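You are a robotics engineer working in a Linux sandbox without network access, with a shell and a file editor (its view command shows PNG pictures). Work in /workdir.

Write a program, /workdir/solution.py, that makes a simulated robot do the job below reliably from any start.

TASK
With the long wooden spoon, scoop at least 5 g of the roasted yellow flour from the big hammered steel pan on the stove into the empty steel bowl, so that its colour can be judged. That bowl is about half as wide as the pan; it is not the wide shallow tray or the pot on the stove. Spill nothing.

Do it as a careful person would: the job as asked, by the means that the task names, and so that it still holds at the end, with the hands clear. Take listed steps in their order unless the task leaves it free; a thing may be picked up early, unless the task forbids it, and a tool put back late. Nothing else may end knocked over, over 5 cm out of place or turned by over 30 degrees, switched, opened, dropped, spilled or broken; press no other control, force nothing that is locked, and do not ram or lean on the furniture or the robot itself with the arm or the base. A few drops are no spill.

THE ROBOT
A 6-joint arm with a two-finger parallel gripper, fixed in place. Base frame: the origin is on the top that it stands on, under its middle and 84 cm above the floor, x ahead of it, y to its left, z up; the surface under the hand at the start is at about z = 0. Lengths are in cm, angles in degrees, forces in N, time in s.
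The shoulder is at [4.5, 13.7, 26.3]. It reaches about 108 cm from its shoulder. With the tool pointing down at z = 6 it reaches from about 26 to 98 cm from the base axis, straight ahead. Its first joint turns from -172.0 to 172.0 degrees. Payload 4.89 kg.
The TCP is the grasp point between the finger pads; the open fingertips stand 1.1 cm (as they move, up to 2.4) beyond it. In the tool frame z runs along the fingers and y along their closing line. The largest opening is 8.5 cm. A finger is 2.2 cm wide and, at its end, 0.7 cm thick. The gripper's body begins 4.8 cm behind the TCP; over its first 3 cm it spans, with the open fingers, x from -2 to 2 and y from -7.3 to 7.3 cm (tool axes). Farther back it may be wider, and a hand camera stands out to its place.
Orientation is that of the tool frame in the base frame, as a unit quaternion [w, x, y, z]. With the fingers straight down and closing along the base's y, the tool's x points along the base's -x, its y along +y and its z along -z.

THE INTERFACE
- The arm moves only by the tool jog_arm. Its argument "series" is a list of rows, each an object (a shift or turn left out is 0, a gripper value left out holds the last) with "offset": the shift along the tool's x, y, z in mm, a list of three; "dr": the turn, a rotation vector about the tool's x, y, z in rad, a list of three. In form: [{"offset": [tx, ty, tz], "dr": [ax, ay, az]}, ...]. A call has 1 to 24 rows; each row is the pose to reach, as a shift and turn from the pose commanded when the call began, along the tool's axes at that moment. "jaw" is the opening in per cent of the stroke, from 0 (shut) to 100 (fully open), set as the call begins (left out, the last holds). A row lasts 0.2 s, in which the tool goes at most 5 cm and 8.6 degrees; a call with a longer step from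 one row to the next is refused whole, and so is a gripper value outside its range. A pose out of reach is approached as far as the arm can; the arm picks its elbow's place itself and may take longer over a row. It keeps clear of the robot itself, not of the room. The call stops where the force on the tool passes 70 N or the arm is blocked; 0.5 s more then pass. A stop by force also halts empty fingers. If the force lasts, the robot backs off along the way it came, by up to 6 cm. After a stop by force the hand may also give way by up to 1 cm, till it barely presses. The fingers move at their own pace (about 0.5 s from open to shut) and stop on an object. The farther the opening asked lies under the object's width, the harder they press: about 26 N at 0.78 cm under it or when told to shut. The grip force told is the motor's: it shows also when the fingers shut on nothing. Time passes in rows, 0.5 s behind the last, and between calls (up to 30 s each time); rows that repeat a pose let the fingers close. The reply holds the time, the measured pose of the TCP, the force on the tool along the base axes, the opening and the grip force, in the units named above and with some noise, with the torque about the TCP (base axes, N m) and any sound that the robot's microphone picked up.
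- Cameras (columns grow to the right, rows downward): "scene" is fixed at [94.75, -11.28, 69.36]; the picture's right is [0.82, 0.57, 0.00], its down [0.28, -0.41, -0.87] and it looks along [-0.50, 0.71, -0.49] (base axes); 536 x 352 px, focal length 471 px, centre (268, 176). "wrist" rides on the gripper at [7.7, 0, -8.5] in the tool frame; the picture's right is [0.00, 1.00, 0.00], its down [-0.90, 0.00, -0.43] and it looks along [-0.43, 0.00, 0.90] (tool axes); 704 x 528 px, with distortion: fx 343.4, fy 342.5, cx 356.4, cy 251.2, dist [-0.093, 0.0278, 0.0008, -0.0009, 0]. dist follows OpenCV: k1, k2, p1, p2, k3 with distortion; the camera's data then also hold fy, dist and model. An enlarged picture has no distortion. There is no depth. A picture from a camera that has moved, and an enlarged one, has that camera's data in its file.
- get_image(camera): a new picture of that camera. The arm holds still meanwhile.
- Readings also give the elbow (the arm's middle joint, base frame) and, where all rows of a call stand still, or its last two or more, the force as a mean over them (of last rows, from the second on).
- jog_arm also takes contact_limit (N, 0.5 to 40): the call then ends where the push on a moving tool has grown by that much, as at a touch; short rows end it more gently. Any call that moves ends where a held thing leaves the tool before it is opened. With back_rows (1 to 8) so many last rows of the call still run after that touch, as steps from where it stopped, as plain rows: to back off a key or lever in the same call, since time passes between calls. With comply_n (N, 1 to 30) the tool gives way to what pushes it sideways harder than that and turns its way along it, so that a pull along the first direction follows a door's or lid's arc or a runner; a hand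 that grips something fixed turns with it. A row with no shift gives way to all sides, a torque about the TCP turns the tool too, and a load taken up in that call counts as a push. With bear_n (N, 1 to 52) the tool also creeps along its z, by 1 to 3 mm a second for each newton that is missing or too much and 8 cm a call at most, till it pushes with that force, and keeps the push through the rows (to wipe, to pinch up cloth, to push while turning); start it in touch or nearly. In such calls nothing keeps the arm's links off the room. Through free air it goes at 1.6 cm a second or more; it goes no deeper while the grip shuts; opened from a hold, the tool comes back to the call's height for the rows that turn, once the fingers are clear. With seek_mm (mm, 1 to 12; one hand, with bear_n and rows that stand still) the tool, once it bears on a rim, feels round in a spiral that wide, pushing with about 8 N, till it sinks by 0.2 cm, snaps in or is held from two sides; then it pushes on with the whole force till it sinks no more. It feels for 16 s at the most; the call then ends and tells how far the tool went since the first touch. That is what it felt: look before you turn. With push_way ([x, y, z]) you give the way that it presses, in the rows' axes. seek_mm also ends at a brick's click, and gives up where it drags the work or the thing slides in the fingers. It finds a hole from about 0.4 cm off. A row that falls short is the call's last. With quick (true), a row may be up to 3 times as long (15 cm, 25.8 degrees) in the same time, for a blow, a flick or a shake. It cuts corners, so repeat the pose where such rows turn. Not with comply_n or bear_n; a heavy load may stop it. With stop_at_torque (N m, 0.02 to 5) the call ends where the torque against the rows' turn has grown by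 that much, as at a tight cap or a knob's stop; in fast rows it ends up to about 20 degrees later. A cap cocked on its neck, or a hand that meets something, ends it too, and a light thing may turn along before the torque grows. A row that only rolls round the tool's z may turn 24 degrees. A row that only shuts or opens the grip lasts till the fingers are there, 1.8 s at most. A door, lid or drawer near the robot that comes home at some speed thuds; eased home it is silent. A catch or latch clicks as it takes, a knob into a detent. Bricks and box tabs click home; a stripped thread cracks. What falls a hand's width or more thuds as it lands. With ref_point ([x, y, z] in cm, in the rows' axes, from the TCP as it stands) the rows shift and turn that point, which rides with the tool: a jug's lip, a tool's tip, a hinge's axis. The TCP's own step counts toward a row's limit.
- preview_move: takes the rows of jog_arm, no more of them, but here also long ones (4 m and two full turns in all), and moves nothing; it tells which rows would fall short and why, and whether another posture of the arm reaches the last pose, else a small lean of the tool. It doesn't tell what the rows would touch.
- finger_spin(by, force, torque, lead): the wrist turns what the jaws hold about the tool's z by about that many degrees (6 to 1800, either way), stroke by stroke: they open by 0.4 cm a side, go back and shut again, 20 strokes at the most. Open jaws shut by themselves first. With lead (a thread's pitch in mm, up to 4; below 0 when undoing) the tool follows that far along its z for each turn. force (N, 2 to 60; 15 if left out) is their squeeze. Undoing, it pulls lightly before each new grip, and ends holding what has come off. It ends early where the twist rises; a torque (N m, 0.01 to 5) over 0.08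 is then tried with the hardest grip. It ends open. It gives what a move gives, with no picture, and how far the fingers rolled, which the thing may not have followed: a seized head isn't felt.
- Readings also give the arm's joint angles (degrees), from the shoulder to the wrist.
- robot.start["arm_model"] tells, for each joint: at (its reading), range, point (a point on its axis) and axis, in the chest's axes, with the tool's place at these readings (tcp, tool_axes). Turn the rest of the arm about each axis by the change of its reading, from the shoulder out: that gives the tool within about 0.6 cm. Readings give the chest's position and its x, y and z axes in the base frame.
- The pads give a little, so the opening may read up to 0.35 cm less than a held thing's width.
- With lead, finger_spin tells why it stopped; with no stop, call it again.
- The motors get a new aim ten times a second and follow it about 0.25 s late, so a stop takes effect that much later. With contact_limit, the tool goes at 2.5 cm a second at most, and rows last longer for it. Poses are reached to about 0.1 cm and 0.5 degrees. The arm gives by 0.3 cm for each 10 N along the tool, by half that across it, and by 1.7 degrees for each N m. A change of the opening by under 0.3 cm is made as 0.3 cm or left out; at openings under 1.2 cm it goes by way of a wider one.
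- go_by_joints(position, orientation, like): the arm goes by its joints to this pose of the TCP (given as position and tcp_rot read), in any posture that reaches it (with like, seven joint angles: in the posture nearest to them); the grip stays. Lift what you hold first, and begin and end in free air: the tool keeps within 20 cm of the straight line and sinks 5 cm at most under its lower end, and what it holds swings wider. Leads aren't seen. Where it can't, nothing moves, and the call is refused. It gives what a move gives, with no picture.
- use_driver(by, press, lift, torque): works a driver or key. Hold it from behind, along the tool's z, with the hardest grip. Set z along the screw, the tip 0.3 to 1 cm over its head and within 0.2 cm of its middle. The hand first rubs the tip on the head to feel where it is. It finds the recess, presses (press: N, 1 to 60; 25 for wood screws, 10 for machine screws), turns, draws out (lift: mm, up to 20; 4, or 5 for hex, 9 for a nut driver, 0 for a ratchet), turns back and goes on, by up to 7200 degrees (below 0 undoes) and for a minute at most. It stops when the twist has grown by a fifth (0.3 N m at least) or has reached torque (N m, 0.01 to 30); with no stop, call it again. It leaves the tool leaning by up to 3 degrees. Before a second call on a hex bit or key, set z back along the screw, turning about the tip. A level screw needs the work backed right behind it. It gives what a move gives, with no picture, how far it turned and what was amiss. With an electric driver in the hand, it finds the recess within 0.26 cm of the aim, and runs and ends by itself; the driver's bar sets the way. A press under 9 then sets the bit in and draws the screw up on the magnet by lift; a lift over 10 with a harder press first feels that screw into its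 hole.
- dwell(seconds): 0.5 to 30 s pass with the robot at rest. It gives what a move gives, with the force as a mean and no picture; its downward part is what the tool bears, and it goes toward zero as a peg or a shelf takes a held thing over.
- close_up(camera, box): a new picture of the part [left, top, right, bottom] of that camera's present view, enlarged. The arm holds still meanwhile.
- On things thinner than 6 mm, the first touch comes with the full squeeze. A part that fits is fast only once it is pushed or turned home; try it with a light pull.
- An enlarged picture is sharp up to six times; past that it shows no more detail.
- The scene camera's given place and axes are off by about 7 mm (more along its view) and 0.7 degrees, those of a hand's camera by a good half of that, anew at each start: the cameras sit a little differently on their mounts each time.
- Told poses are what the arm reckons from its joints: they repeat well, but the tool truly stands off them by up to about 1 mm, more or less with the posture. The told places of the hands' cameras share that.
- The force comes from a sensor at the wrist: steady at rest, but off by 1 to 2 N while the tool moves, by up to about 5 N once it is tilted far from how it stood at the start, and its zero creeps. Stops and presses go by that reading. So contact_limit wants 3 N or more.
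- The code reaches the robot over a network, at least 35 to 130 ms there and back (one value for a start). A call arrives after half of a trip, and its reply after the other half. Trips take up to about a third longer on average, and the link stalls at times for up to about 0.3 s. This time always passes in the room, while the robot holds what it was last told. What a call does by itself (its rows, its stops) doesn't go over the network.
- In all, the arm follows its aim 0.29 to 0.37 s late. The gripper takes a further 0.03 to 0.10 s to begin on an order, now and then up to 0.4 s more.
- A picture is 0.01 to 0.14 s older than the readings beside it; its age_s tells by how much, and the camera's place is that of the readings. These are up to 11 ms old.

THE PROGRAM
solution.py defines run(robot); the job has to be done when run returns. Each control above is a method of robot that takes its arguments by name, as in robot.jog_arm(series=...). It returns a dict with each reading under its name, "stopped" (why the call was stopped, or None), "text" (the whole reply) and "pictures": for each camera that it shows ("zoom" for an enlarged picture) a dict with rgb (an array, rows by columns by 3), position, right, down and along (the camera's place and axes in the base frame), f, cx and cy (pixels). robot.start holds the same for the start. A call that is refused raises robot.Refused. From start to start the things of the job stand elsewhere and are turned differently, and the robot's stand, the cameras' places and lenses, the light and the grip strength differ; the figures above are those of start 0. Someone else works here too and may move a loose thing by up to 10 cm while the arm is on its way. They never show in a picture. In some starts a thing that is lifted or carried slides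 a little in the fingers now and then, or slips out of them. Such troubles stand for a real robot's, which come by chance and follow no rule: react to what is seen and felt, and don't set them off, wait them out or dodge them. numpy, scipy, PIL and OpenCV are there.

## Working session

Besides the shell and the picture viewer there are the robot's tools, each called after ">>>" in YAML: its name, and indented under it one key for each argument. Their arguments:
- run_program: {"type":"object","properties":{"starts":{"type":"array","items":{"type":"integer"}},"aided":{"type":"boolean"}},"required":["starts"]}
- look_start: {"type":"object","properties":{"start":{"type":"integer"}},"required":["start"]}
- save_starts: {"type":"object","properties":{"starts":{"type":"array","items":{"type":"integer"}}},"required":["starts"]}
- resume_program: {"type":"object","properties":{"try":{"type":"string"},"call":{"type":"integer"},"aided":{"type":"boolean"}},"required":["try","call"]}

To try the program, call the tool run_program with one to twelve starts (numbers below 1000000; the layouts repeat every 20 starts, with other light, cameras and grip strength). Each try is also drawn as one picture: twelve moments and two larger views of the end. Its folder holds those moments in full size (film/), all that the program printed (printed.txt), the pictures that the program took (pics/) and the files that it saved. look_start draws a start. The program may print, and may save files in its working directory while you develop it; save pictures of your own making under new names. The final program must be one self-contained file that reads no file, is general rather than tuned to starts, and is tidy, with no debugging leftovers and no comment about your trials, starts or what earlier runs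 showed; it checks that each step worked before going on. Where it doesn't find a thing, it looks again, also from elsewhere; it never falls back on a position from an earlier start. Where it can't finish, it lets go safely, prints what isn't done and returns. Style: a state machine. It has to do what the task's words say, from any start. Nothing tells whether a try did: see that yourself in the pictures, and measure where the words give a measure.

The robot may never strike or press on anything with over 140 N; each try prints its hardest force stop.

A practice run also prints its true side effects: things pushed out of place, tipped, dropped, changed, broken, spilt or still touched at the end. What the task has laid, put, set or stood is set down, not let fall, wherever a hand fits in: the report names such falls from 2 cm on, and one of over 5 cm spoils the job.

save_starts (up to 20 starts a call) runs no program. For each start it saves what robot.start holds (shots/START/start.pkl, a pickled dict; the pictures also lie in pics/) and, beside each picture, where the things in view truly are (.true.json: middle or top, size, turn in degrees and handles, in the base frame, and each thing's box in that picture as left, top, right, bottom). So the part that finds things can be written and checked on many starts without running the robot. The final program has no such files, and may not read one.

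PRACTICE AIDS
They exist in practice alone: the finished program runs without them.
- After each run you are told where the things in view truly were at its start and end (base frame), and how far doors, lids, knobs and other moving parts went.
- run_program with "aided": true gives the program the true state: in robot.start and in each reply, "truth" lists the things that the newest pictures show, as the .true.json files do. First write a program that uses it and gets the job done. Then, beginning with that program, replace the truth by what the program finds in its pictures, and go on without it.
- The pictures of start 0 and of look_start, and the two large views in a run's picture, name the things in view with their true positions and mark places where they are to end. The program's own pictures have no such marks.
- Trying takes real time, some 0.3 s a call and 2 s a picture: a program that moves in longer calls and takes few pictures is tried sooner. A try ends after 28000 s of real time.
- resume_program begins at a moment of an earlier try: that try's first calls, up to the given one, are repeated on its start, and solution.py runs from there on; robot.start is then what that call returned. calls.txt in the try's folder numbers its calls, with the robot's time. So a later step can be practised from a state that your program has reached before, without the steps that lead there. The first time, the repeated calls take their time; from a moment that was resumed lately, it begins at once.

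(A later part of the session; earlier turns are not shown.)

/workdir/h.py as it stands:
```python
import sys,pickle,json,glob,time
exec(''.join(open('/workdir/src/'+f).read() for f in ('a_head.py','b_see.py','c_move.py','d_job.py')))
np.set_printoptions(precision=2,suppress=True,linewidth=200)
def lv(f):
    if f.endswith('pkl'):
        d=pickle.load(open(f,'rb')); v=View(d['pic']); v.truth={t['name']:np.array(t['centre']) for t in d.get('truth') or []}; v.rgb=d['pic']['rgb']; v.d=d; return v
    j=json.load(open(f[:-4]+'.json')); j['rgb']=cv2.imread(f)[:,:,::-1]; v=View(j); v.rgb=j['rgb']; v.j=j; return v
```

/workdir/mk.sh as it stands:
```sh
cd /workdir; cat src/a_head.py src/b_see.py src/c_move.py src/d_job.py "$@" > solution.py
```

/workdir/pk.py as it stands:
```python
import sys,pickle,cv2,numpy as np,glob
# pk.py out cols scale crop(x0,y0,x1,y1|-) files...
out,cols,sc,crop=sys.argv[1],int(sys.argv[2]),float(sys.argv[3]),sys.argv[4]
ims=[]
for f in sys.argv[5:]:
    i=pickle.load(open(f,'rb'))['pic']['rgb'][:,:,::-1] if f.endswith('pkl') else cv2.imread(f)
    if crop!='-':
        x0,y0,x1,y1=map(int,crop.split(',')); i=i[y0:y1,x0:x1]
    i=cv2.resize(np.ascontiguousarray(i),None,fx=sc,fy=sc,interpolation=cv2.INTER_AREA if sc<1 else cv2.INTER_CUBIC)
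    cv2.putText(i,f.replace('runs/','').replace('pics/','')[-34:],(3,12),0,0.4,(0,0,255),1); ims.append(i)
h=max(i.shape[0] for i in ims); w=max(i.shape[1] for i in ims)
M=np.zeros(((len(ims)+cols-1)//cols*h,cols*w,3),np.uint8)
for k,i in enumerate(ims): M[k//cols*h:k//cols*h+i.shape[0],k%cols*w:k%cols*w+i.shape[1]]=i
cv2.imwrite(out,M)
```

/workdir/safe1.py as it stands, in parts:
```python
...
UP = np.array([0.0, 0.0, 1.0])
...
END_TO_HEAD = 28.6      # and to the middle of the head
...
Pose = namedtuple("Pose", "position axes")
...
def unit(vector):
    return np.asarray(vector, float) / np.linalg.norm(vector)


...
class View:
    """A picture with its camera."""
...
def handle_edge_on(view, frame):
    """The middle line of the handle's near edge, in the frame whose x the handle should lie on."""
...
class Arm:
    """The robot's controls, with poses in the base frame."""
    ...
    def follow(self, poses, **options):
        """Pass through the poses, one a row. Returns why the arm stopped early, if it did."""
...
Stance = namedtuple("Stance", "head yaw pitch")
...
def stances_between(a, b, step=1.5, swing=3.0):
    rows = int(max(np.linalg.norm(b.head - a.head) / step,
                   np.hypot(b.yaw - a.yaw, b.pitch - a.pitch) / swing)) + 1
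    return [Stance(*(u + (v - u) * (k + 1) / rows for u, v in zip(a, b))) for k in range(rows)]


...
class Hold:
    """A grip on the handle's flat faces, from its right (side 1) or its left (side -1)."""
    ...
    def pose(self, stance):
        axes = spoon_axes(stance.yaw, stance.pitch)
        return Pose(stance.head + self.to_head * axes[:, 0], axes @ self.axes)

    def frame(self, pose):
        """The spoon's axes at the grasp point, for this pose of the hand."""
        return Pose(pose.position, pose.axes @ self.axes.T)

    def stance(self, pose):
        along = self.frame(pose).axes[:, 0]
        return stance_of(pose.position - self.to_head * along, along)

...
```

>>> run_program:
  starts: [26,47,40,48,46,49,51,21,41,25,23,27]

```text
start 26: the program ran to its end; ended at 48 s after 32 calls; force stops 0; side effects: spilled 40 ml or g; wooden spoon is still touched; something was spilt; picture: runs/021_start26/film.png
truly, at the start (base frame, cm): wooden spoon middle [72.8, 48.3, 18.8], turned -26.0 degrees; hammered steel kadhai pan middle [65.0, 55.0, 16.1], turned 0.0 degrees; large steel bowl middle [35.0, 46.0, 3.0], turned 0.0 degrees
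truly, at the end (base frame, cm): wooden spoon middle [44.1, 38.9, 12.7], turned -36.0 degrees; hammered steel kadhai pan middle [65.0, 55.0, 16.1], turned 0.0 degrees; large steel bowl middle [35.0, 46.0, 3.0], turned 0.0 degrees; pot tongs handle middle [64.1, 31.0, 1.3], turned to -6.0 degrees (shut -6.0, open 35.0); steel pot tongs middle [62.8, 28.6, 1.6], turned -119.0 degrees; steel almond bowl middle [41.5, 21.5, 2.0], turned 0.0 degrees; left brass burner middle [64.7, 54.2, 10.3], turned 0.0 degrees; black pan support middle [64.7, 54.2, 10.3], turned 36.0 degrees; steel cashew bowl middle [30.5, 22.0, 2.0], turned 0.0 degrees; left gas knob middle [81.7, 37.7, 4.9], turned to -0.0 degrees (shut 0.0, open 180.0); steel raisin bowl middle [19.5, 21.0, 2.0], turned 0.0 degrees; steel ghee bowl middle [85.3, 23.9, 2.4], turned 0.0 degrees; steel ghee spoon middle [87.0, 21.1, 3.5], turned -50.0 degrees; middle gas knob middle [92.6, 37.7, 4.9], turned to -0.0 degrees (shut 0.0, open 180.0)
truly, parts that move: left gas knob turns from 0 (shut) to 180 (open) degrees: -0 at the start, -0 to -0 on the way, -0 at the end; pot tongs handle turns from -6 (shut) to 35 (open) degrees: -6 at the start, -6 to -6 on the way, -6 at the end; dial turns from 0 (shut) to 355 (open) degrees: 0 at the start, 0 to 0 on the way, 0 at the end; middle gas knob turns from 0 (shut) to 180 (open) degrees: -0 at the start, -0 to -0 on the way, -0 at the end; right gas knob turns from 0 (shut) to 180 (open) degrees: -0 at the start, -0 to -0 on the way, -0 at the end; lighter plunger slides from 0 (shut) to 14 (open) mm: -0 at the start, -0 to -0 on the way, -0 at the end
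b3

start 47: the program ran to its end; ended at 51 s after 32 calls; force stops 0; side effects: spilled 27 ml or g; wooden spoon is still touched; something was spilt; picture: runs/021_start47/film.png
truly, at the start (base frame, cm): wooden spoon middle [72.8, 48.3, 18.8], turned -26.0 degrees; hammered steel kadhai pan middle [65.0, 55.0, 16.1], turned 0.0 degrees; large steel bowl middle [35.0, 46.0, 3.0], turned 0.0 degrees; steel almond bowl middle [41.5, 21.5, 2.0], turned 0.0 degrees; steel cashew bowl middle [30.5, 22.0, 2.0], turned 0.0 degrees; black pan support middle [64.7, 54.2, 10.3], turned 36.0 degrees; pot tongs handle middle [64.1, 31.0, 1.3], turned to -6.0 degrees (shut -6.0, open 35.0); steel pot tongs middle [62.8, 28.6, 1.6], turned -119.0 degrees
truly, at the end (base frame, cm): wooden spoon middle [43.8, 38.5, 12.8], turned -41.0 degrees; hammered steel kadhai pan middle [65.0, 55.0, 16.1], turned 0.0 degrees; large steel bowl middle [35.0, 46.0, 3.0], turned 0.0 degrees; pot tongs handle middle [64.1, 31.0, 1.3], turned to -6.0 degrees (shut -6.0, open 35.0); steel almond bowl middle [41.5, 21.5, 2.0], turned 0.0 degrees; steel pot tongs middle [62.8, 28.6, 1.6], turned -119.0 degrees; left brass burner middle [64.7, 54.2, 10.3], turned 0.0 degrees; steel cashew bowl middle [30.5, 22.0, 2.0], turned 0.0 degrees; black pan support middle [64.7, 54.2, 10.3], turned 36.0 degrees; left gas knob middle [81.7, 37.7, 4.9], turned to -0.0 degrees (shut 0.0, open 180.0); steel raisin bowl middle [19.5, 21.0, 2.0], turned 0.0 degrees
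truly, parts that move: pot tongs handle turns from -6 (shut) to 35 (open) degrees: -6 at the start, -6 to -6 on the way, -6 at the end; left gas knob turns from 0 (shut) to 180 (open) degrees: -0 at the start, -0 to -0 on the way, -0 at the end; dial turns from 0 (shut) to 355 (open) degrees: 0 at the start, 0 to 0 on the way, 0 at the end; middle gas knob turns from 0 (shut) to 180 (open) degrees: -0 at the start, -0 to -0 on the way, -0 at the end; right gas knob turns from 0 (shut) to 180 (open) degrees: -0 at the start, -0 to -0 on the way, -0 at the end; lighter plunger slides from 0 (shut) to 14 (open) mm: -0 at the start, -0 to -0 on the way, -0 at the end
b3

start 40: the program ran to its end; ended at 53 s after 32 calls; force stops 0; side effects: spilled 36 ml or g; wooden spoon is still touched; something was spilt; picture: runs/021_start40/film.png
truly, at the start (base frame, cm): wooden spoon middle [72.8, 48.3, 18.8], turned -26.0 degrees; hammered steel kadhai pan middle [65.0, 55.0, 16.1], turned 0.0 degrees; large steel bowl middle [35.0, 46.0, 3.0], turned 0.0 degrees; steel almond bowl middle [41.5, 21.5, 2.0], turned 0.0 degrees; steel cashew bowl middle [30.5, 22.0, 2.0], turned 0.0 degrees
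truly, at the end (base frame, cm): wooden spoon middle [43.5, 38.8, 12.6], turned -41.0 degrees; hammered steel kadhai pan middle [65.0, 55.0, 16.1], turned 0.0 degrees; large steel bowl middle [35.0, 46.0, 3.0], turned 0.0 degrees; steel almond bowl middle [41.5, 21.5, 2.0], turned 0.0 degrees; pot tongs handle middle [64.1, 31.0, 1.3], turned to -6.0 degrees (shut -6.0, open 35.0); steel pot tongs middle [62.8, 28.6, 1.6], turned -119.0 degrees; steel cashew bowl middle [30.5, 22.0, 2.0], turned 0.0 degrees; left brass burner middle [64.7, 54.2, 10.3], turned 0.0 degrees; black pan support middle [64.7, 54.2, 10.3], turned 36.0 degrees; left gas knob middle [81.7, 37.7, 4.9], turned to -0.0 degrees (shut 0.0, open 180.0); steel raisin bowl middle [19.5, 21.0, 2.0], turned 0.0 degrees; steel ghee bowl middle [85.3, 23.9, 2.4], turned 0.0 degrees; steel ghee spoon middle [87.0, 21.1, 3.5], turned -50.0 degrees
truly, parts that move: left gas knob turns from 0 (shut) to 180 (open) degrees: -0 at the start, -0 to -0 on the way, -0 at the end; pot tongs handle turns from -6 (shut) to 35 (open) degrees: -6 at the start, -6 to -6 on the way, -6 at the end; dial turns from 0 (shut) to 355 (open) degrees: 0 at the start, 0 to 0 on the way, 0 at the end; middle gas knob turns from 0 (shut) to 180 (open) degrees: -0 at the start, -0 to -0 on the way, -0 at the end; right gas knob turns from 0 (shut) to 180 (open) degrees: -0 at the start, -0 to -0 on the way, -0 at the end
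b45

start 48: the program ran to its end; ended at 50 s after 32 calls; force stops 0; side effects: spilled 37 ml or g; wooden spoon is still touched; something was spilt; picture: runs/021_start48/film.png
truly, at the start (base frame, cm): wooden spoon middle [72.8, 48.3, 18.8], turned -26.0 degrees; hammered steel kadhai pan middle [65.0, 55.0, 16.1], turned 0.0 degrees; large steel bowl middle [35.0, 46.0, 3.0], turned 0.0 degrees; steel cashew bowl middle [30.5, 22.0, 2.0], turned 0.0 degrees
truly, at the end (base frame, cm): wooden spoon middle [43.5, 38.2, 12.7], turned -41.0 degrees; hammered steel kadhai pan middle [65.0, 55.0, 16.1], turned 0.0 degrees; large steel bowl middle [35.0, 46.0, 3.0], turned 0.0 degrees; steel almond bowl middle [41.5, 21.5, 2.0], turned 0.0 degrees; pot tongs handle middle [64.1, 31.0, 1.3], turned to -6.0 degrees (shut -6.0, open 35.0); steel pot tongs middle [62.8, 28.6, 1.6], turned -119.0 degrees; steel cashew bowl middle [30.5, 22.0, 2.0], turned 0.0 degrees; left brass burner middle [64.7, 54.2, 10.3], turned 0.0 degrees; black pan support middle [64.7, 54.2, 10.3], turned 36.0 degrees; left gas knob middle [81.7, 37.7, 4.9], turned to -0.0 degrees (shut 0.0, open 180.0); steel raisin bowl middle [19.5, 21.0, 2.0], turned 0.0 degrees
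truly, parts that move: left gas knob turns from 0 (shut) to 180 (open) degrees: -0 at the start, -0 to -0 on the way, -0 at the end; pot tongs handle turns from -6 (shut) to 35 (open) degrees: -6 at the start, -6 to -6 on the way, -6 at the end; dial turns from 0 (shut) to 355 (open) degrees: 0 at the start, 0 to 0 on the way, 0 at the end; middle gas knob turns from 0 (shut) to 180 (open) degrees: -0 at the start, -0 to -0 on the way, -0 at the end; right gas knob turns from 0 (shut) to 180 (open) degrees: -0 at the start, -0 to -0 on the way, -0 at the end; lighter plunger slides from 0 (shut) to 14 (open) mm: -0 at the start, -0 to -0 on the way, -0 at the end
b45

start 46: the program ran to its end; ended at 52 s after 33 calls; force stops 0; side effects: spilled 21 ml or g; wooden spoon is still touched; something was spilt; picture: runs/021_start46/film.png
truly, at the start (base frame, cm): wooden spoon middle [72.8, 48.3, 18.8], turned -26.0 degrees; hammered steel kadhai pan middle [65.0, 55.0, 16.1], turned 0.0 degrees; large steel bowl middle [35.0, 46.0, 3.0], turned 0.0 degrees; black pan support middle [64.7, 54.2, 10.3], turned 36.0 degrees; steel almond bowl middle [41.5, 21.5, 2.0], turned 0.0 degrees; pot tongs handle middle [64.1, 31.0, 1.3], turned to -6.0 degrees (shut -6.0, open 35.0); steel pot tongs middle [62.8, 28.6, 1.6], turned -119.0 degrees; steel cashew bowl middle [30.5, 22.0, 2.0], turned 0.0 degrees
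truly, at the end (base frame, cm): wooden spoon middle [43.8, 38.6, 12.9], turned -41.0 degrees; hammered steel kadhai pan middle [65.0, 55.0, 16.1], turned 0.0 degrees; large steel bowl middle [35.0, 46.0, 3.0], turned 0.0 degrees; pot tongs handle middle [64.1, 31.0, 1.3], turned to -6.0 degrees (shut -6.0, open 35.0); steel pot tongs middle [62.8, 28.6, 1.6], turned -119.0 degrees; steel almond bowl middle [41.5, 21.5, 2.0], turned 0.0 degrees; left brass burner middle [64.7, 54.2, 10.3], turned 0.0 degrees; black pan support middle [64.7, 54.2, 10.3], turned 36.0 degrees; steel cashew bowl middle [30.5, 22.0, 2.0], turned 0.0 degrees; left gas knob middle [81.7, 37.7, 4.9], turned to -0.0 degrees (shut 0.0, open 180.0)
truly, parts that move: pot tongs handle turns from -6 (shut) to 35 (open) degrees: -6 at the start, -6 to -6 on the way, -6 at the end; left gas knob turns from 0 (shut) to 180 (open) degrees: -0 at the start, -0 to -0 on the way, -0 at the end; dial turns from 0 (shut) to 355 (open) degrees: 0 at the start, 0 to 0 on the way, 0 at the end; middle gas knob turns from 0 (shut) to 180 (open) degrees: -0 at the start, -0 to -0 on the way, -0 at the end; right gas knob turns from 0 (shut) to 180 (open) degrees: -0 at the start, -0 to -0 on the way, -0 at the end
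p42

start 49: the program ran to its end; ended at 53 s after 32 calls; force stops 0; side effects: spilled 27 ml or g; wooden spoon is still touched; something was spilt; picture: runs/021_start49/film.png
truly, at the start (base frame, cm): wooden spoon middle [72.8, 48.3, 18.8], turned -26.0 degrees; hammered steel kadhai pan middle [65.0, 55.0, 16.1], turned 0.0 degrees; large steel bowl middle [35.0, 46.0, 3.0], turned 0.0 degrees
truly, at the end (base frame, cm): wooden spoon middle [43.4, 38.5, 12.7], turned -42.0 degrees; hammered steel kadhai pan middle [65.0, 55.0, 16.1], turned 0.0 degrees; large steel bowl middle [35.0, 46.0, 3.0], turned 0.0 degrees; steel almond bowl middle [41.5, 21.5, 2.0], turned 0.0 degrees; pot tongs handle middle [64.1, 31.0, 1.3], turned to -6.0 degrees (shut -6.0, open 35.0); steel pot tongs middle [62.8, 28.6, 1.6], turned -119.0 degrees; steel cashew bowl middle [30.5, 22.0, 2.0], turned 0.0 degrees; left brass burner middle [64.7, 54.2, 10.3], turned 0.0 degrees; black pan support middle [64.7, 54.2, 10.3], turned 36.0 degrees; left gas knob middle [81.7, 37.7, 4.9], turned to -0.0 degrees (shut 0.0, open 180.0); steel raisin bowl middle [19.5, 21.0, 2.0], turned 0.0 degrees; steel ghee bowl middle [85.3, 23.9, 2.4], turned 0.0 degrees; steel ghee spoon middle [87.0, 21.1, 3.5], turned -50.0 degrees; middle gas knob middle [92.6, 37.7, 4.9], turned to -0.0 degrees (shut 0.0, open 180.0)
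truly, parts that move: left gas knob turns from 0 (shut) to 180 (open) degrees: -0 at the start, -0 to -0 on the way, -0 at the end; dial turns from 0 (shut) to 355 (open) degrees: 0 at the start, 0 to 0 on the way, 0 at the end; middle gas knob turns from 0 (shut) to 180 (open) degrees: -0 at the start, -0 to -0 on the way, -0 at the end; pot tongs handle turns from -6 (shut) to 35 (open) degrees: -6 at the start, -6 to -6 on the way, -6 at the end; right gas knob turns from 0 (shut) to 180 (open) degrees: -0 at the start, -0 to -0 on the way, -0 at the end; lighter plunger slides from 0 (shut) to 14 (open) mm: -0 at the start, -0 to -0 on the way, -0 at the end
p42

start 51: the program ran to its end; ended at 55 s after 33 calls; force stops 0; side effects: spilled 24 ml or g; wooden spoon is still touched; something was spilt; picture: runs/021_start51/film.png
truly, at the start (base frame, cm): wooden spoon middle [72.8, 48.3, 18.8], turned -26.0 degrees; hammered steel kadhai pan middle [65.0, 55.0, 16.1], turned 0.0 degrees; large steel bowl middle [35.0, 46.0, 3.0], turned 0.0 degrees; dial middle [32.0, 77.0, 4.8], turned to 0.0 degrees (shut 0.0, open 355.0); black pan support middle [64.7, 54.2, 10.3], turned 36.0 degrees; kitchen timer middle [32.0, 77.0, 1.7], turned -12.0 degrees
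truly, at the end (base frame, cm): wooden spoon middle [43.7, 38.7, 12.7], turned -41.0 degrees; hammered steel kadhai pan middle [65.0, 55.0, 16.1], turned 0.0 degrees; large steel bowl middle [35.0, 46.0, 3.0], turned 0.0 degrees; pot tongs handle middle [64.1, 31.0, 1.3], turned to -6.0 degrees (shut -6.0, open 35.0); steel pot tongs middle [62.8, 28.6, 1.6], turned -119.0 degrees; steel almond bowl middle [41.5, 21.5, 2.0], turned 0.0 degrees; left brass burner middle [64.7, 54.2, 10.3], turned 0.0 degrees; black pan support middle [64.7, 54.2, 10.3], turned 36.0 degrees; steel cashew bowl middle [30.5, 22.0, 2.0], turned 0.0 degrees; left gas knob middle [81.7, 37.7, 4.9], turned to -0.0 degrees (shut 0.0, open 180.0)
truly, parts that move: dial turns from 0 (shut) to 355 (open) degrees: 0 at the start, 0 to 0 on the way, 0 at the end; pot tongs handle turns from -6 (shut) to 35 (open) degrees: -6 at the start, -6 to -6 on the way, -6 at the end; left gas knob turns from 0 (shut) to 180 (open) degrees: -0 at the start, -0 to -0 on the way, -0 at the end; middle gas knob turns from 0 (shut) to 180 (open) degrees: -0 at the start, -0 to -0 on the way, -0 at the end; right gas knob turns from 0 (shut) to 180 (open) degrees: -0 at the start, -0 to -0 on the way, -0 at the end; lighter plunger slides from 0 (shut) to 14 (open) mm: -0 at the start, -0 to -0 on the way, -0 at the end
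p50

start 21: the program ran to its end; ended at 59 s after 33 calls; force stops 0; side effects: spilled 22 ml or g; wooden spoon is still touched; something was spilt; picture: runs/021_start21/film.png
truly, at the start (base frame, cm): wooden spoon middle [62.8, 48.3, 18.8], turned -26.0 degrees; hammered steel kadhai pan middle [55.0, 55.0, 16.1], turned 0.0 degrees; large steel bowl middle [25.0, 46.0, 3.0], turned 0.0 degrees; steel almond bowl middle [31.5, 21.5, 2.0], turned 0.0 degrees; pot tongs handle middle [54.1, 31.0, 1.3], turned to -6.0 degrees (shut -6.0, open 35.0); steel pot tongs middle [52.8, 28.6, 1.6], turned -119.0 degrees
truly, at the end (base frame, cm): wooden spoon middle [33.9, 38.5, 12.7], turned -42.0 degrees; hammered steel kadhai pan middle [55.0, 55.0, 16.1], turned 0.0 degrees; large steel bowl middle [25.0, 46.0, 3.0], turned 0.0 degrees; pot tongs handle middle [54.1, 31.0, 1.3], turned to -6.0 degrees (shut -6.0, open 35.0); steel almond bowl middle [31.5, 21.5, 2.0], turned 0.0 degrees; steel pot tongs middle [52.8, 28.6, 1.6], turned -119.0 degrees; left brass burner middle [54.7, 54.2, 10.3], turned 0.0 degrees; black pan support middle [54.7, 54.2, 10.3], turned 36.0 degrees; left gas knob middle [71.7, 37.7, 4.9], turned to -0.0 degrees (shut 0.0, open 180.0); steel raisin bowl middle [9.5, 21.0, 2.0], turned 0.0 degrees; steel ghee bowl middle [75.3, 23.9, 2.4], turned 0.0 degrees
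truly, parts that move: pot tongs handle turns from -6 (shut) to 35 (open) degrees: -6 at the start, -6 to -6 on the way, -6 at the end; left gas knob turns from 0 (shut) to 180 (open) degrees: -0 at the start, -0 to -0 on the way, -0 at the end; dial turns from 0 (shut) to 355 (open) degrees: 0 at the start, 0 to 0 on the way, 0 at the end; middle gas knob turns from 0 (shut) to 180 (open) degrees: -0 at the start, -0 to -0 on the way, -0 at the end; right gas knob turns from 0 (shut) to 180 (open) degrees: -0 at the start, -0 to -0 on the way, -0 at the end; lighter plunger slides from 0 (shut) to 14 (open) mm: -0 at the start, -0 to -0 on the way, -0 at the end
p50

start 41: the program ran to its end; ended at 51 s after 31 calls; force stops 0; side effects: spilled 20 ml or g; wooden spoon is still touched; something was spilt; picture: runs/021_start41/film.png
truly, at the start (base frame, cm): wooden spoon middle [62.8, 48.3, 18.8], turned -26.0 degrees; hammered steel kadhai pan middle [55.0, 55.0, 16.1], turned 0.0 degrees; large steel bowl middle [25.0, 46.0, 3.0], turned 0.0 degrees; big steel spoon middle [-6.0, 44.3, 0.2], turned 12.0 degrees
truly, at the end (base frame, cm): wooden spoon middle [33.8, 39.6, 12.6], turned -38.0 degrees; hammered steel kadhai pan middle [55.0, 55.0, 16.1], turned 0.0 degrees; large steel bowl middle [25.0, 46.0, 3.0], turned 0.0 degrees; pot tongs handle middle [54.1, 31.0, 1.3], turned to -6.0 degrees (shut -6.0, open 35.0); steel pot tongs middle [52.8, 28.6, 1.6], turned -119.0 degrees; steel almond bowl middle [31.5, 21.5, 2.0], turned 0.0 degrees; left brass burner middle [54.7, 54.2, 10.3], turned 0.0 degrees; black pan support middle [54.7, 54.2, 10.3], turned 36.0 degrees; steel raisin bowl middle [9.5, 21.0,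 2.0], turned 0.0 degrees
truly, parts that move: left gas knob turns from 0 (shut) to 180 (open) degrees: -0 at the start, -0 to -0 on the way, -0 at the end; pot tongs handle turns from -6 (shut) to 35 (open) degrees: -6 at the start, -6 to -6 on the way, -6 at the end; dial turns from 0 (shut) to 355 (open) degrees: 0 at the start, 0 to 0 on the way, 0 at the end; middle gas knob turns from 0 (shut) to 180 (open) degrees: -0 at the start, -0 to -0 on the way, -0 at the end; right gas knob turns from 0 (shut) to 180 (open) degrees: -0 at the start, -0 to -0 on the way, -0 at the end; lighter plunger slides from 0 (shut) to 14 (open) mm: -0 at the start, -0 to -0 on the way, -0 at the end
r25
None

start 25: the program ran to its end; ended at 51 s after 31 calls; force stops 0; side effects: spilled 42 ml or g; wooden spoon is still touched; something was spilt; picture: runs/021_start25/film.png
truly, at the start (base frame, cm): wooden spoon middle [72.8, 48.3, 18.8], turned -26.0 degrees; hammered steel kadhai pan middle [65.0, 55.0, 16.1], turned 0.0 degrees; large steel bowl middle [35.0, 46.0, 3.0], turned 0.0 degrees; steel almond bowl middle [41.5, 21.5, 2.0], turned 0.0 degrees; steel cashew bowl middle [30.5, 22.0, 2.0], turned 0.0 degrees
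truly, at the end (base frame, cm): wooden spoon middle [44.0, 39.3, 12.8], turned -37.0 degrees; hammered steel kadhai pan middle [65.0, 55.0, 16.1], turned 0.0 degrees; large steel bowl middle [35.0, 46.0, 3.0], turned 0.0 degrees; pot tongs handle middle [64.1, 31.0, 1.3], turned to -6.0 degrees (shut -6.0, open 35.0); steel pot tongs middle [62.8, 28.6, 1.6], turned -119.0 degrees; steel almond bowl middle [41.5, 21.5, 2.0], turned 0.0 degrees; left brass burner middle [64.7, 54.2, 10.3], turned 0.0 degrees; black pan support middle [64.7, 54.2, 10.3], turned 36.0 degrees; steel cashew bowl middle [30.5, 22.0, 2.0], turned 0.0 degrees; left gas knob middle [81.7, 37.7, 4.9], turned to -0.0 degrees (shut 0.0, open 180.0)
truly, parts that move: pot tongs handle turns from -6 (shut) to 35 (open) degrees: -6 at the start, -6 to -6 on the way, -6 at the end; dial turns from 0 (shut) to 355 (open) degrees: 0 at the start, 0 to 0 on the way, 0 at the end; left gas knob turns from 0 (shut) to 180 (open) degrees: -0 at the start, -0 to -0 on the way, -0 at the end; middle gas knob turns from 0 (shut) to 180 (open) degrees: -0 at the start, -0 to -0 on the way, -0 at the end; right gas knob turns from 0 (shut) to 180 (open) degrees: -0 at the start, -0 to -0 on the way, -0 at the end; lighter plunger slides from 0 (shut) to 14 (open) mm: -0 at the start, -0 to -0 on the way, -0 at the end
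r25
None

start 23: the program ran to its end; ended at 51 s after 33 calls; force stops 0; side effects: spilled 42 ml or g; wooden spoon is still touched; something was spilt; picture: runs/021_start23/film.png
truly, at the start (base frame, cm): wooden spoon middle [67.8, 48.3, 18.8], turned -26.0 degrees; hammered steel kadhai pan middle [60.0, 55.0, 16.1], turned 0.0 degrees; large steel bowl middle [30.0, 46.0, 3.0], turned 0.0 degrees; steel cashew bowl middle [25.5, 22.0, 2.0], turned 0.0 degrees; steel almond bowl middle [36.5, 21.5, 2.0], turned 0.0 degrees; steel raisin bowl middle [14.5, 21.0, 2.0], turned 0.0 degrees
truly, at the end (base frame, cm): wooden spoon middle [39.3, 39.1, 12.6], turned -36.0 degrees; hammered steel kadhai pan middle [60.0, 55.0, 16.1], turned 0.0 degrees; large steel bowl middle [30.0, 46.0, 3.0], turned 0.0 degrees; pot tongs handle middle [59.1, 31.0, 1.3], turned to -6.0 degrees (shut -6.0, open 35.0); steel pot tongs middle [57.8, 28.6, 1.6], turned -119.0 degrees; steel almond bowl middle [36.5, 21.5, 2.0], turned 0.0 degrees; left brass burner middle [59.7, 54.2, 10.3], turned 0.0 degrees; black pan support middle [59.7, 54.2, 10.3], turned 36.0 degrees; steel cashew bowl middle [25.5, 22.0, 2.0], turned 0.0 degrees; steel raisin bowl middle [14.5, 21.0, 2.0], turned 0.0 degrees; steel ghee bowl middle [80.3, 23.9, 2.4], turned 0.0 degrees; steel ghee spoon middle [82.0, 21.1, 3.5], turned -50.0 degrees; middle gas knob middle [87.6, 37.7, 4.9], turned to -0.0 degrees (shut 0.0, open 180.0)
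truly, parts that move: left gas knob turns from 0 (shut) to 180 (open) degrees: -0 at the start, -0 to -0 on the way, -0 at the end; pot tongs handle turns from -6 (shut) to 35 (open) degrees: -6 at the start, -6 to -6 on the way, -6 at the end; dial turns from 0 (shut) to 355 (open) degrees: 0 at the start, 0 to 0 on the way, 0 at the end; middle gas knob turns from 0 (shut) to 180 (open) degrees: -0 at the start, -0 to -0 on the way, -0 at the end; right gas knob turns from 0 (shut) to 180 (open) degrees: -0 at the start, -0 to -0 on the way, -0 at the end; lighter plunger slides from 0 (shut) to 14 (open) mm: -0 at the start, -0 to -0 on the way, -0 at the end
s
None

start 27: the program ran to its end; ended at 53 s after 33 calls; force stops 0; side effects: spilled 24 ml or g; wooden spoon is still touched; something was spilt; picture: runs/021_start27/film.png
truly, at the start (base frame, cm): wooden spoon middle [72.8, 48.3, 18.8], turned -26.0 degrees; hammered steel kadhai pan middle [65.0, 55.0, 16.1], turned 0.0 degrees; large steel bowl middle [35.0, 46.0, 3.0], turned 0.0 degrees
truly, at the end (base frame, cm): wooden spoon middle [45.1, 38.2, 13.0], turned -36.0 degrees; hammered steel kadhai pan middle [65.0, 55.0, 16.1], turned 0.0 degrees; large steel bowl middle [35.0, 46.0, 3.0], turned 0.0 degrees; pot tongs handle middle [64.1, 31.0, 1.3], turned to -6.0 degrees (shut -6.0, open 35.0); steel pot tongs middle [62.8, 28.6, 1.6], turned -119.0 degrees; steel almond bowl middle [41.5, 21.5, 2.0], turned 0.0 degrees; left brass burner middle [64.7, 54.2, 10.3], turned 0.0 degrees; black pan support middle [64.7, 54.2, 10.3], turned 36.0 degrees; steel cashew bowl middle [30.5, 22.0, 2.0], turned 0.0 degrees; left gas knob middle [81.7, 37.7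, 4.9], turned to -0.0 degrees (shut 0.0, open 180.0); steel raisin bowl middle [19.5, 21.0, 2.0], turned 0.0 degrees; steel ghee bowl middle [85.3, 23.9, 2.4], turned 0.0 degrees; steel ghee spoon middle [87.0, 21.1, 3.5], turned -50.0 degrees; middle gas knob middle [92.6, 37.7, 4.9], turned to -0.0 degrees (shut 0.0, open 180.0)
truly, parts that move: pot tongs handle turns from -6 (shut) to 35 (open) degrees: -6 at the start, -6 to -6 on the way, -6 at the end; left gas knob turns from 0 (shut) to 180 (open) degrees: -0 at the start, -0 to -0 on the way, -0 at the end; dial turns from 0 (shut) to 355 (open) degrees: 0 at the start, 0 to 0 on the way, 0 at the end; middle gas knob turns from 0 (shut) to 180 (open) degrees: -0 at the start, -0 to -0 on the way, -0 at the end; right gas knob turns from 0 (shut) to 180 (open) degrees: -0 at the start, -0 to -0 on the way, -0 at the end; lighter plunger slides from 0 (shut) to 14 (open) mm: -0 at the start, -0 to -0 on the way, -0 at the end
s
None
```

```bash
cd /workdir && python3 pk.py v/m21.png 4 0.6 - $(for s in 26 47 40 48 46 49 51 21 41 25 23 27; do ls runs/021_start$s/pics/*zoom.png | tail -1; done)
```

```text
(no output)
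```

View /workdir/v/m21.png

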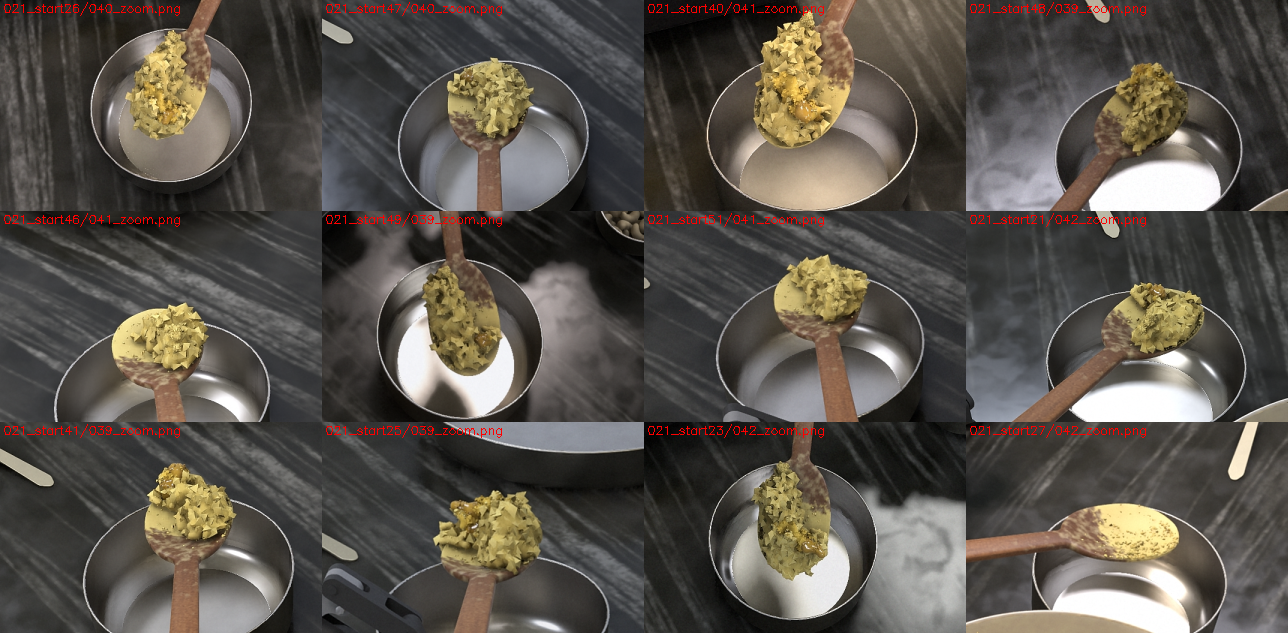

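```bash
cd /workdir && ls runs/021_start27/film | tr '\n' ' '; tail -9 runs/021_start27/calls.txt | tr '\n' ';'; python3 pk.py v/m27.png 2 1.0 - $(ls runs/021_start27/film/* | sed -n 8,11p); cat > sl.py <<'E'
from h import *
def frame_of(v):
    cam=np.array([[0,1,0],[-0.9,0,-0.43],[-0.43,0,0.9]]); u,_,w=np.linalg.svd(cam); cam=u@w
    T=v.axes.T@cam
    return Pose(v.eye-T@np.array([7.7,0,-8.5]),T)
for d in sys.argv[1:]:
    out=[]
    for f in sorted(glob.glob(d+'/pics/*wrist.png'))[10:]:
        v=lv(f); P=frame_of(v); b=handle_edge_on(v,Pose(P.position,P.axes@np.array([[1,0,0],[0,0,1],[0,-1,0]]).T))
        out.append('-' if b is None else '%.2f(%.1f)'%(END_TO_HEAD-b[1][0],np.degrees(unit(b[1]-b[0])[2])))
    print(d[5:],*out)
E
python3 sl.py runs/021_*
```

```text
00_0s.png 01_0s.png 02_5s.png 03_12s.png 04_18s.png 05_25s.png 06_30s.png 07_36s.png 08_42s.png 09_48s.png 10_53s.png 11_53s.png 25 37.5 s jog_arm;26 37.6 s get_image;27 39.2 s jog_arm;28 42.3 s jog_arm;29 45.2 s jog_arm;30 47.8 s jog_arm;31 47.8 s get_image;32 53.0 s jog_arm;33 53.1 s close_up;021_start21 20.64(-0.4) 20.64(-0.6)
021_start23 20.57(-0.2) 20.59(-0.6)
021_start25 20.53(-0.5) 20.55(-0.5)
021_start26 20.48(-0.8) 20.49(-0.5)
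021_start27 20.68(-0.6) 20.86(-0.7)
021_start40 20.48(-0.2) 20.48(-0.1)
021_start41 20.59(-0.4) 20.64(-0.4)
021_start46 20.42(-0.2) 20.44(0.1)
021_start47 20.59(0.0) 20.60(0.4)
021_start48 20.66(-0.4) 20.68(-0.4)
021_start49 20.48(-0.4) 20.48(-0.2)
021_start51 20.55(-0.5) 20.57(-0.6)
```

View /workdir/v/m27.png

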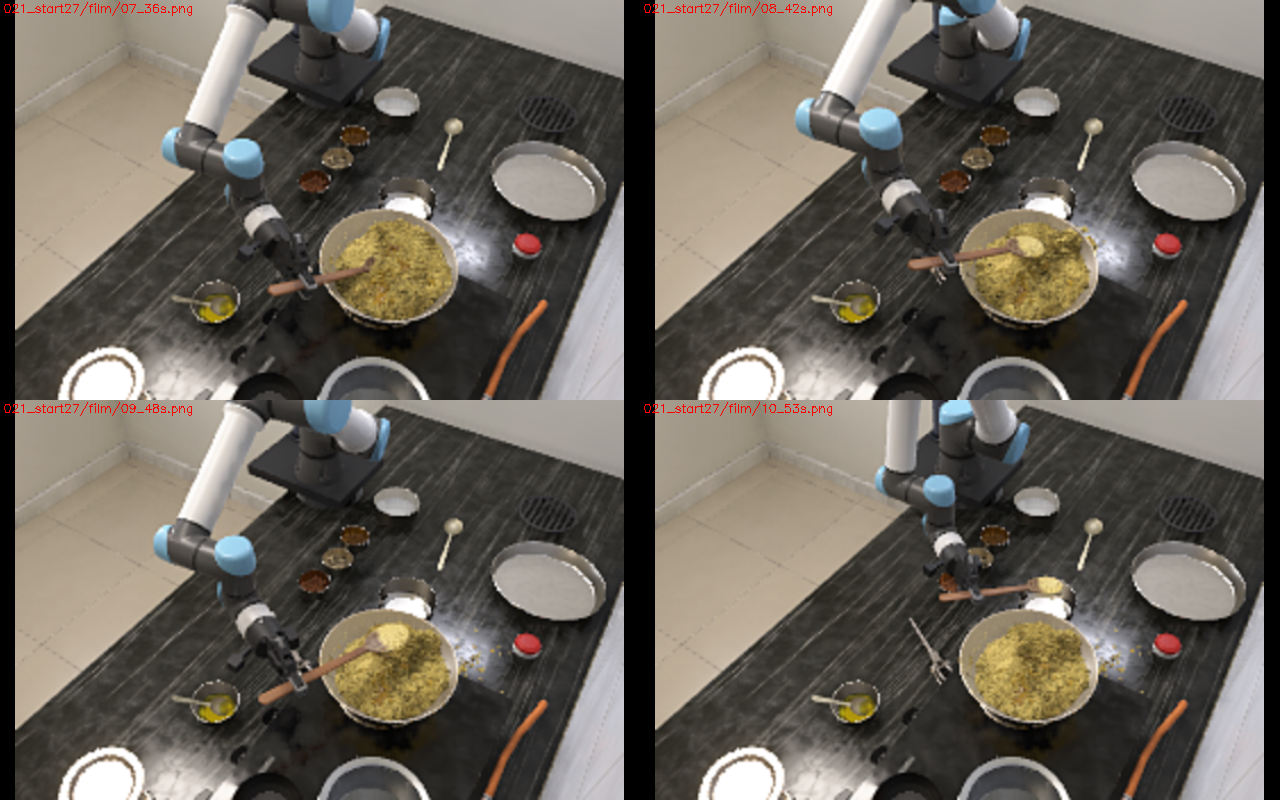

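```bash
cd /workdir && cat > ex15.py <<'E'

def run(robot):
    arm=Arm.__new__(Arm); arm.robot=robot; arm.holding=False
    class K: used=np.array([1,1,0,1,1,1,1],bool)
    arm.kinematics=K; arm.note(robot.start)
    note=arm.note
    def n2(r):
        print(r['time_s'],r['position'],r['gripper_width'],r['grip_force'],r['contact_force'],r['ft_torque'],r['stopped'] or ''); return note(r)
    arm.note=n2; n2(robot.start)
    side=1 if (arm.pose.axes@Hold(1,0).axes.T)[2,2]>0 else -1
    hold=Hold(side,20.68); s0=hold.stance(arm.pose)
    way=stances_between(s0,Stance(s0.head+5.7*UP,s0.yaw,25),step=0.5)
    MODE
E
sed 's/MODE/arm.follow([hold.pose(s) for s in way]); robot.get_image(camera="scene"); n2(robot.dwell(seconds=1)); robot.get_image(camera="scene")/' ex15.py > ex15a.py; bash mk.sh ex15a.py
```

```text
(no output)
```

>>> resume_program:
  try: "runs/021_start27"
  call: 27

```text
start 27: the program ran to its end; ended at 44 s after 4 calls; force stops 0; side effects: spilled 17 ml or g; wooden spoon is still touched; something was spilt; picture: runs/022_start27/film.png
truly, at the start (base frame, cm): wooden spoon middle [72.8, 48.3, 18.8], turned -26.0 degrees; hammered steel kadhai pan middle [65.0, 55.0, 16.1], turned 0.0 degrees; large steel bowl middle [35.0, 46.0, 3.0], turned 0.0 degrees
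truly, at the end (base frame, cm): wooden spoon middle [72.7, 48.4, 25.6], turned -26.0 degrees; hammered steel kadhai pan middle [65.0, 55.0, 16.1], turned 0.0 degrees; large steel bowl middle [35.0, 46.0, 3.0], turned 0.0 degrees; left gas knob middle [81.7, 37.7, 4.9], turned to -0.0 degrees (shut 0.0, open 180.0); black pan support middle [64.7, 54.2, 10.3], turned 36.0 degrees; middle gas knob middle [92.6, 37.7, 4.9], turned to -0.0 degrees (shut 0.0, open 180.0); small black tempering pan middle [103.8, 45.5, 11.8], turned -52.0 degrees; steel pot middle [93.5, 67.7, 16.8], turned 0.0 degrees; middle brass burner middle [91.2, 65.7, 10.3], turned 0.0 degrees; black pan support middle [91.2, 65.7, 10.4], turned 40.0 degrees; steel pot tongs middle [62.8, 28.6, 1.6], turned -119.0 degrees; right gas knob middle [103.8, 37.7, 4.9], turned to -0.0 degrees (shut 0.0, open 180.0); steel ghee bowl middle [85.3, 23.9, 2.4], turned 0.0 degrees; pot tongs handle middle [64.1, 31.0, 1.3], turned to -6.0 degrees (shut -6.0, open 35.0); steel ghee spoon middle [87.0, 21.1, 3.5], turned -50.0 degrees
truly, parts that move: pot tongs handle turns from -6 (shut) to 35 (open) degrees: -6 at the start, -6 to -6 on the way, -6 at the end; left gas knob turns from 0 (shut) to 180 (open) degrees: -0 at the start, -0 to -0 on the way, -0 at the end; dial turns from 0 (shut) to 355 (open) degrees: 0 at the start, 0 to 0 on the way, 0 at the end; middle gas knob turns from 0 (shut) to 180 (open) degrees: -0 at the start, -0 to -0 on the way, -0 at the end; right gas knob turns from 0 (shut) to 180 (open) degrees: -0 at the start, -0 to -0 on the way, -0 at the end
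39.2 [80.14, 44.65, 22.97] 0.71 36.4 [-0.5, 3.8, 2.7] [-0.57, 0.12, -0.35] 
42.3 [79.9, 44.85, 29.58] 0.69 36.2 [0.1, 3.7, 2.7] [-0.45, 0.2, -0.26] 
44.1 [79.89, 44.85, 29.54] 0.69 36.5 [-0.1, 3.5, 3.1] [-0.51, 0.21, -0.27]
```

```bash
cd /workdir && ls runs/022_start27/pics runs/022_start27/film | tr '\n' ' '; python3 pk.py v/m22.png 2 1.2 - $(ls runs/022_start27/pics/*scene.png | tail -2)
```

```text
runs/022_start27/film: 00_0s.png 01_5s.png 02_12s.png 03_18s.png 04_25s.png 05_30s.png 06_30s.png 07_36s.png 08_42s.png 09_43s.png 10_44s.png 11_44s.png  runs/022_start27/pics: 037_scene.json 037_scene.png 039_scene.json 039_scene.png 
```

View /workdir/v/m22.png

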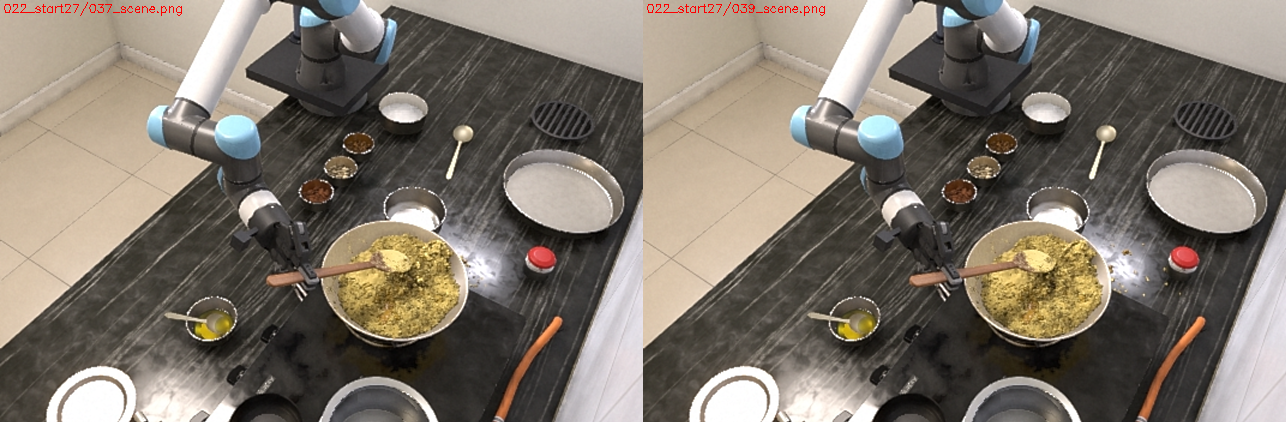

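```bash
cd /workdir && python3 - <<'E'
s=open('ex15.py').read().replace('MODE','''arm.follow([hold.pose(s) for s in way[1::2]])
    for k in range(36):
        r=robot.get_image(camera="wrist"); b=handle_edge_on(View(r['pictures']['wrist']),hold.frame(arm.pose))
        print(r['time_s'],r.get('gripper_width'),r.get('grip_force'),r.get('ft_torque'),'-' if b is None else '%.2f %.1f'%(b[1][0],np.degrees(unit(b[1]-b[0])[2])))
    robot.get_image(camera="scene")''')
open('ex15a.py','w').write(s)
E
bash mk.sh ex15a.py
```

```text
(no output)
```

>>> resume_program:
  try: "runs/021_start27"
  call: 27

```text
start 27: the program crashed; ended at 41 s after 2 calls; force stops 0; side effects: spilled 38 ml or g; wooden spoon is still touched; something was spilt; picture: runs/023_start27/film.png
truly, at the start (base frame, cm): wooden spoon middle [72.8, 48.3, 18.8], turned -26.0 degrees; hammered steel kadhai pan middle [65.0, 55.0, 16.1], turned 0.0 degrees; large steel bowl middle [35.0, 46.0, 3.0], turned 0.0 degrees
truly, at the end (base frame, cm): wooden spoon middle [72.3, 48.6, 25.4], turned -26.0 degrees; hammered steel kadhai pan middle [65.0, 55.0, 16.1], turned 0.0 degrees; large steel bowl middle [35.0, 46.0, 3.0], turned 0.0 degrees; left gas knob middle [81.7, 37.7, 4.9], turned to -0.0 degrees (shut 0.0, open 180.0); black pan support middle [64.7, 54.2, 10.3], turned 36.0 degrees; middle gas knob middle [92.6, 37.7, 4.9], turned to -0.0 degrees (shut 0.0, open 180.0); small black tempering pan middle [103.8, 45.5, 11.8], turned -52.0 degrees; steel pot middle [93.5, 67.7, 16.8], turned 0.0 degrees; middle brass burner middle [91.2, 65.7, 10.3], turned 0.0 degrees; black pan support middle [91.2, 65.7, 10.4], turned 40.0 degrees; steel pot tongs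 middle [62.8, 28.6, 1.6], turned -119.0 degrees; right gas knob middle [103.8, 37.7, 4.9], turned to -0.0 degrees (shut 0.0, open 180.0); steel ghee bowl middle [85.3, 23.9, 2.4], turned 0.0 degrees; pot tongs handle middle [64.1, 31.0, 1.3], turned to -6.0 degrees (shut -6.0, open 35.0); steel ghee spoon middle [87.0, 21.1, 3.5], turned -50.0 degrees
truly, parts that move: left gas knob turns from 0 (shut) to 180 (open) degrees: -0 at the start, -0 to -0 on the way, -0 at the end; middle gas knob turns from 0 (shut) to 180 (open) degrees: -0 at the start, -0 to -0 on the way, -0 at the end; right gas knob turns from 0 (shut) to 180 (open) degrees: -0 at the start, -0 to -0 on the way, -0 at the end; lighter plunger slides from 0 (shut) to 14 (open) mm: -0 at the start, -0 to -0 on the way, -0 at the end; pot tongs handle turns from -6 (shut) to 35 (open) degrees: -6 at the start, -6 to -6 on the way, -6 at the end
39.2 [80.14, 44.65, 22.97] 0.71 36.4 [-0.5, 3.8, 2.7] [-0.57, 0.12, -0.35] 
41.1 [79.88, 44.86, 29.57] 0.69 36.2 [-0.3, 3.9, 2.5] [-0.49, 0.12, -0.32] 
Traceback (most recent call last):
  File "solution.py", line 836, in run
    print(r['time_s'],r.get('gripper_width'),r.get('grip_force'),r.get('ft_torque'),'-' if b is None else '%.2f %.1f'%(b[1][0],np.degrees(unit(b[1]-b[0])[2])))
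          ~^^^^^^^^^^
KeyError: 'time_s'
```

```bash
cd /workdir && sed -i "s/print(r\['time_s'\],r.get('gripper_width'),r.get('grip_force'),r.get('ft_torque'),\(.*\))$/print(k,\1,end=' | ')/" ex15a.py && tail -4 ex15a.py && bash mk.sh ex15a.py
```

```text
    for k in range(36):
        r=robot.get_image(camera="wrist"); b=handle_edge_on(View(r['pictures']['wrist']),hold.frame(arm.pose))
        print(k,'-' if b is None else '%.2f %.1f'%(b[1][0],np.degrees(unit(b[1]-b[0])[2])),end=' | ')
    robot.get_image(camera="scene")
```

>>> resume_program:
  try: "runs/021_start27"
  call: 27

```text
start 27: the program ran to its end; ended at 46 s after 38 calls; force stops 0; side effects: spilled 39 ml or g; wooden spoon is still touched; something was spilt; picture: runs/024_start27/film.png
truly, at the start (base frame, cm): wooden spoon middle [72.8, 48.3, 18.8], turned -26.0 degrees; hammered steel kadhai pan middle [65.0, 55.0, 16.1], turned 0.0 degrees; large steel bowl middle [35.0, 46.0, 3.0], turned 0.0 degrees
truly, at the end (base frame, cm): wooden spoon middle [72.8, 48.4, 25.5], turned -26.0 degrees; hammered steel kadhai pan middle [65.0, 55.0, 16.1], turned 0.0 degrees; large steel bowl middle [35.0, 46.0, 3.0], turned 0.0 degrees; left gas knob middle [81.7, 37.7, 4.9], turned to -0.0 degrees (shut 0.0, open 180.0); black pan support middle [64.7, 54.2, 10.3], turned 36.0 degrees; middle gas knob middle [92.6, 37.7, 4.9], turned to -0.0 degrees (shut 0.0, open 180.0); small black tempering pan middle [103.8, 45.5, 11.8], turned -52.0 degrees; steel pot middle [93.5, 67.7, 16.8], turned 0.0 degrees; middle brass burner middle [91.2, 65.7, 10.3], turned 0.0 degrees; black pan support middle [91.2, 65.7, 10.4], turned 40.0 degrees; steel pot tongs middle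 [62.8, 28.6, 1.6], turned -119.0 degrees; right gas knob middle [103.8, 37.7, 4.9], turned to -0.0 degrees (shut 0.0, open 180.0); steel ghee bowl middle [85.3, 23.9, 2.4], turned 0.0 degrees; pot tongs handle middle [64.1, 31.0, 1.3], turned to -6.0 degrees (shut -6.0, open 35.0); steel ghee spoon middle [87.0, 21.1, 3.5], turned -50.0 degrees; lighter plunger middle [108.6, 25.1, 1.0], slid to -0.0 (shut 0.0, open 1.4)
truly, parts that move: left gas knob turns from 0 (shut) to 180 (open) degrees: -0 at the start, -0 to -0 on the way, -0 at the end; middle gas knob turns from 0 (shut) to 180 (open) degrees: -0 at the start, -0 to -0 on the way, -0 at the end; right gas knob turns from 0 (shut) to 180 (open) degrees: -0 at the start, -0 to -0 on the way, -0 at the end; lighter plunger slides from 0 (shut) to 14 (open) mm: -0 at the start, -0 to -0 on the way, -0 at the end; pot tongs handle turns from -6 (shut) to 35 (open) degrees: -6 at the start, -6 to -6 on the way, -6 at the end
39.2 [80.14, 44.65, 22.97] 0.71 36.4 [-0.5, 3.8, 2.7] [-0.57, 0.12, -0.35] 
41.1 [79.9, 44.85, 29.51] 0.69 36.4 [-0.3, 3.7, 2.4] [-0.46, 0.16, -0.32] 
0 7.85 -0.1 | 1 7.85 0.1 | 2 7.85 0.1 | 3 7.85 -0.0 | 4 7.85 0.0 | 5 7.85 0.1 | 6 7.85 -0.0 | 7 7.84 0.1 | 8 7.85 -0.1 | 9 7.85 -0.2 | 10 7.85 -0.1 | 11 7.84 0.1 | 12 7.84 0.1 | 13 7.84 0.1 | 14 7.84 0.0 | 15 7.85 -0.1 | 16 7.85 -0.1 | 17 7.85 0.0 | 18 7.84 0.2 | 19 7.84 -0.0 | 20 7.84 0.1 | 21 7.84 0.1 | 22 7.84 0.2 | 23 7.84 0.1 | 24 7.85 -0.0 | 25 7.84 0.1 | 26 7.85 -0.1 | 27 7.84 0.1 | 28 7.84 -0.0 | 29 7.84 0.1 | 30 7.84 0.2 | 31 7.84 0.1 | 32 7.85 -0.2 | 33 7.85 -0.1 | 34 7.85 -0.0 | 35 7.84 -0.0 |
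```

```bash
cd /workdir && python3 - <<'E'
s=open('ex15.py').read().replace('MODE','''print(len(way)); arm.follow([hold.pose(s) for s in way[:-1]])
    for k in range(8):
        r=robot.get_image(camera="wrist"); b=handle_edge_on(View(r['pictures']['wrist']),hold.frame(arm.pose))
        print(k,r['pictures']['wrist'].get('age_s'),'-' if b is None else '%.2f %.1f'%(b[1][0],np.degrees(unit(b[1]-b[0])[2])),end=' | ')
    robot.get_image(camera="scene")''')
open('ex15a.py','w').write(s)
E
bash mk.sh ex15a.py
```

```text
(no output)
```

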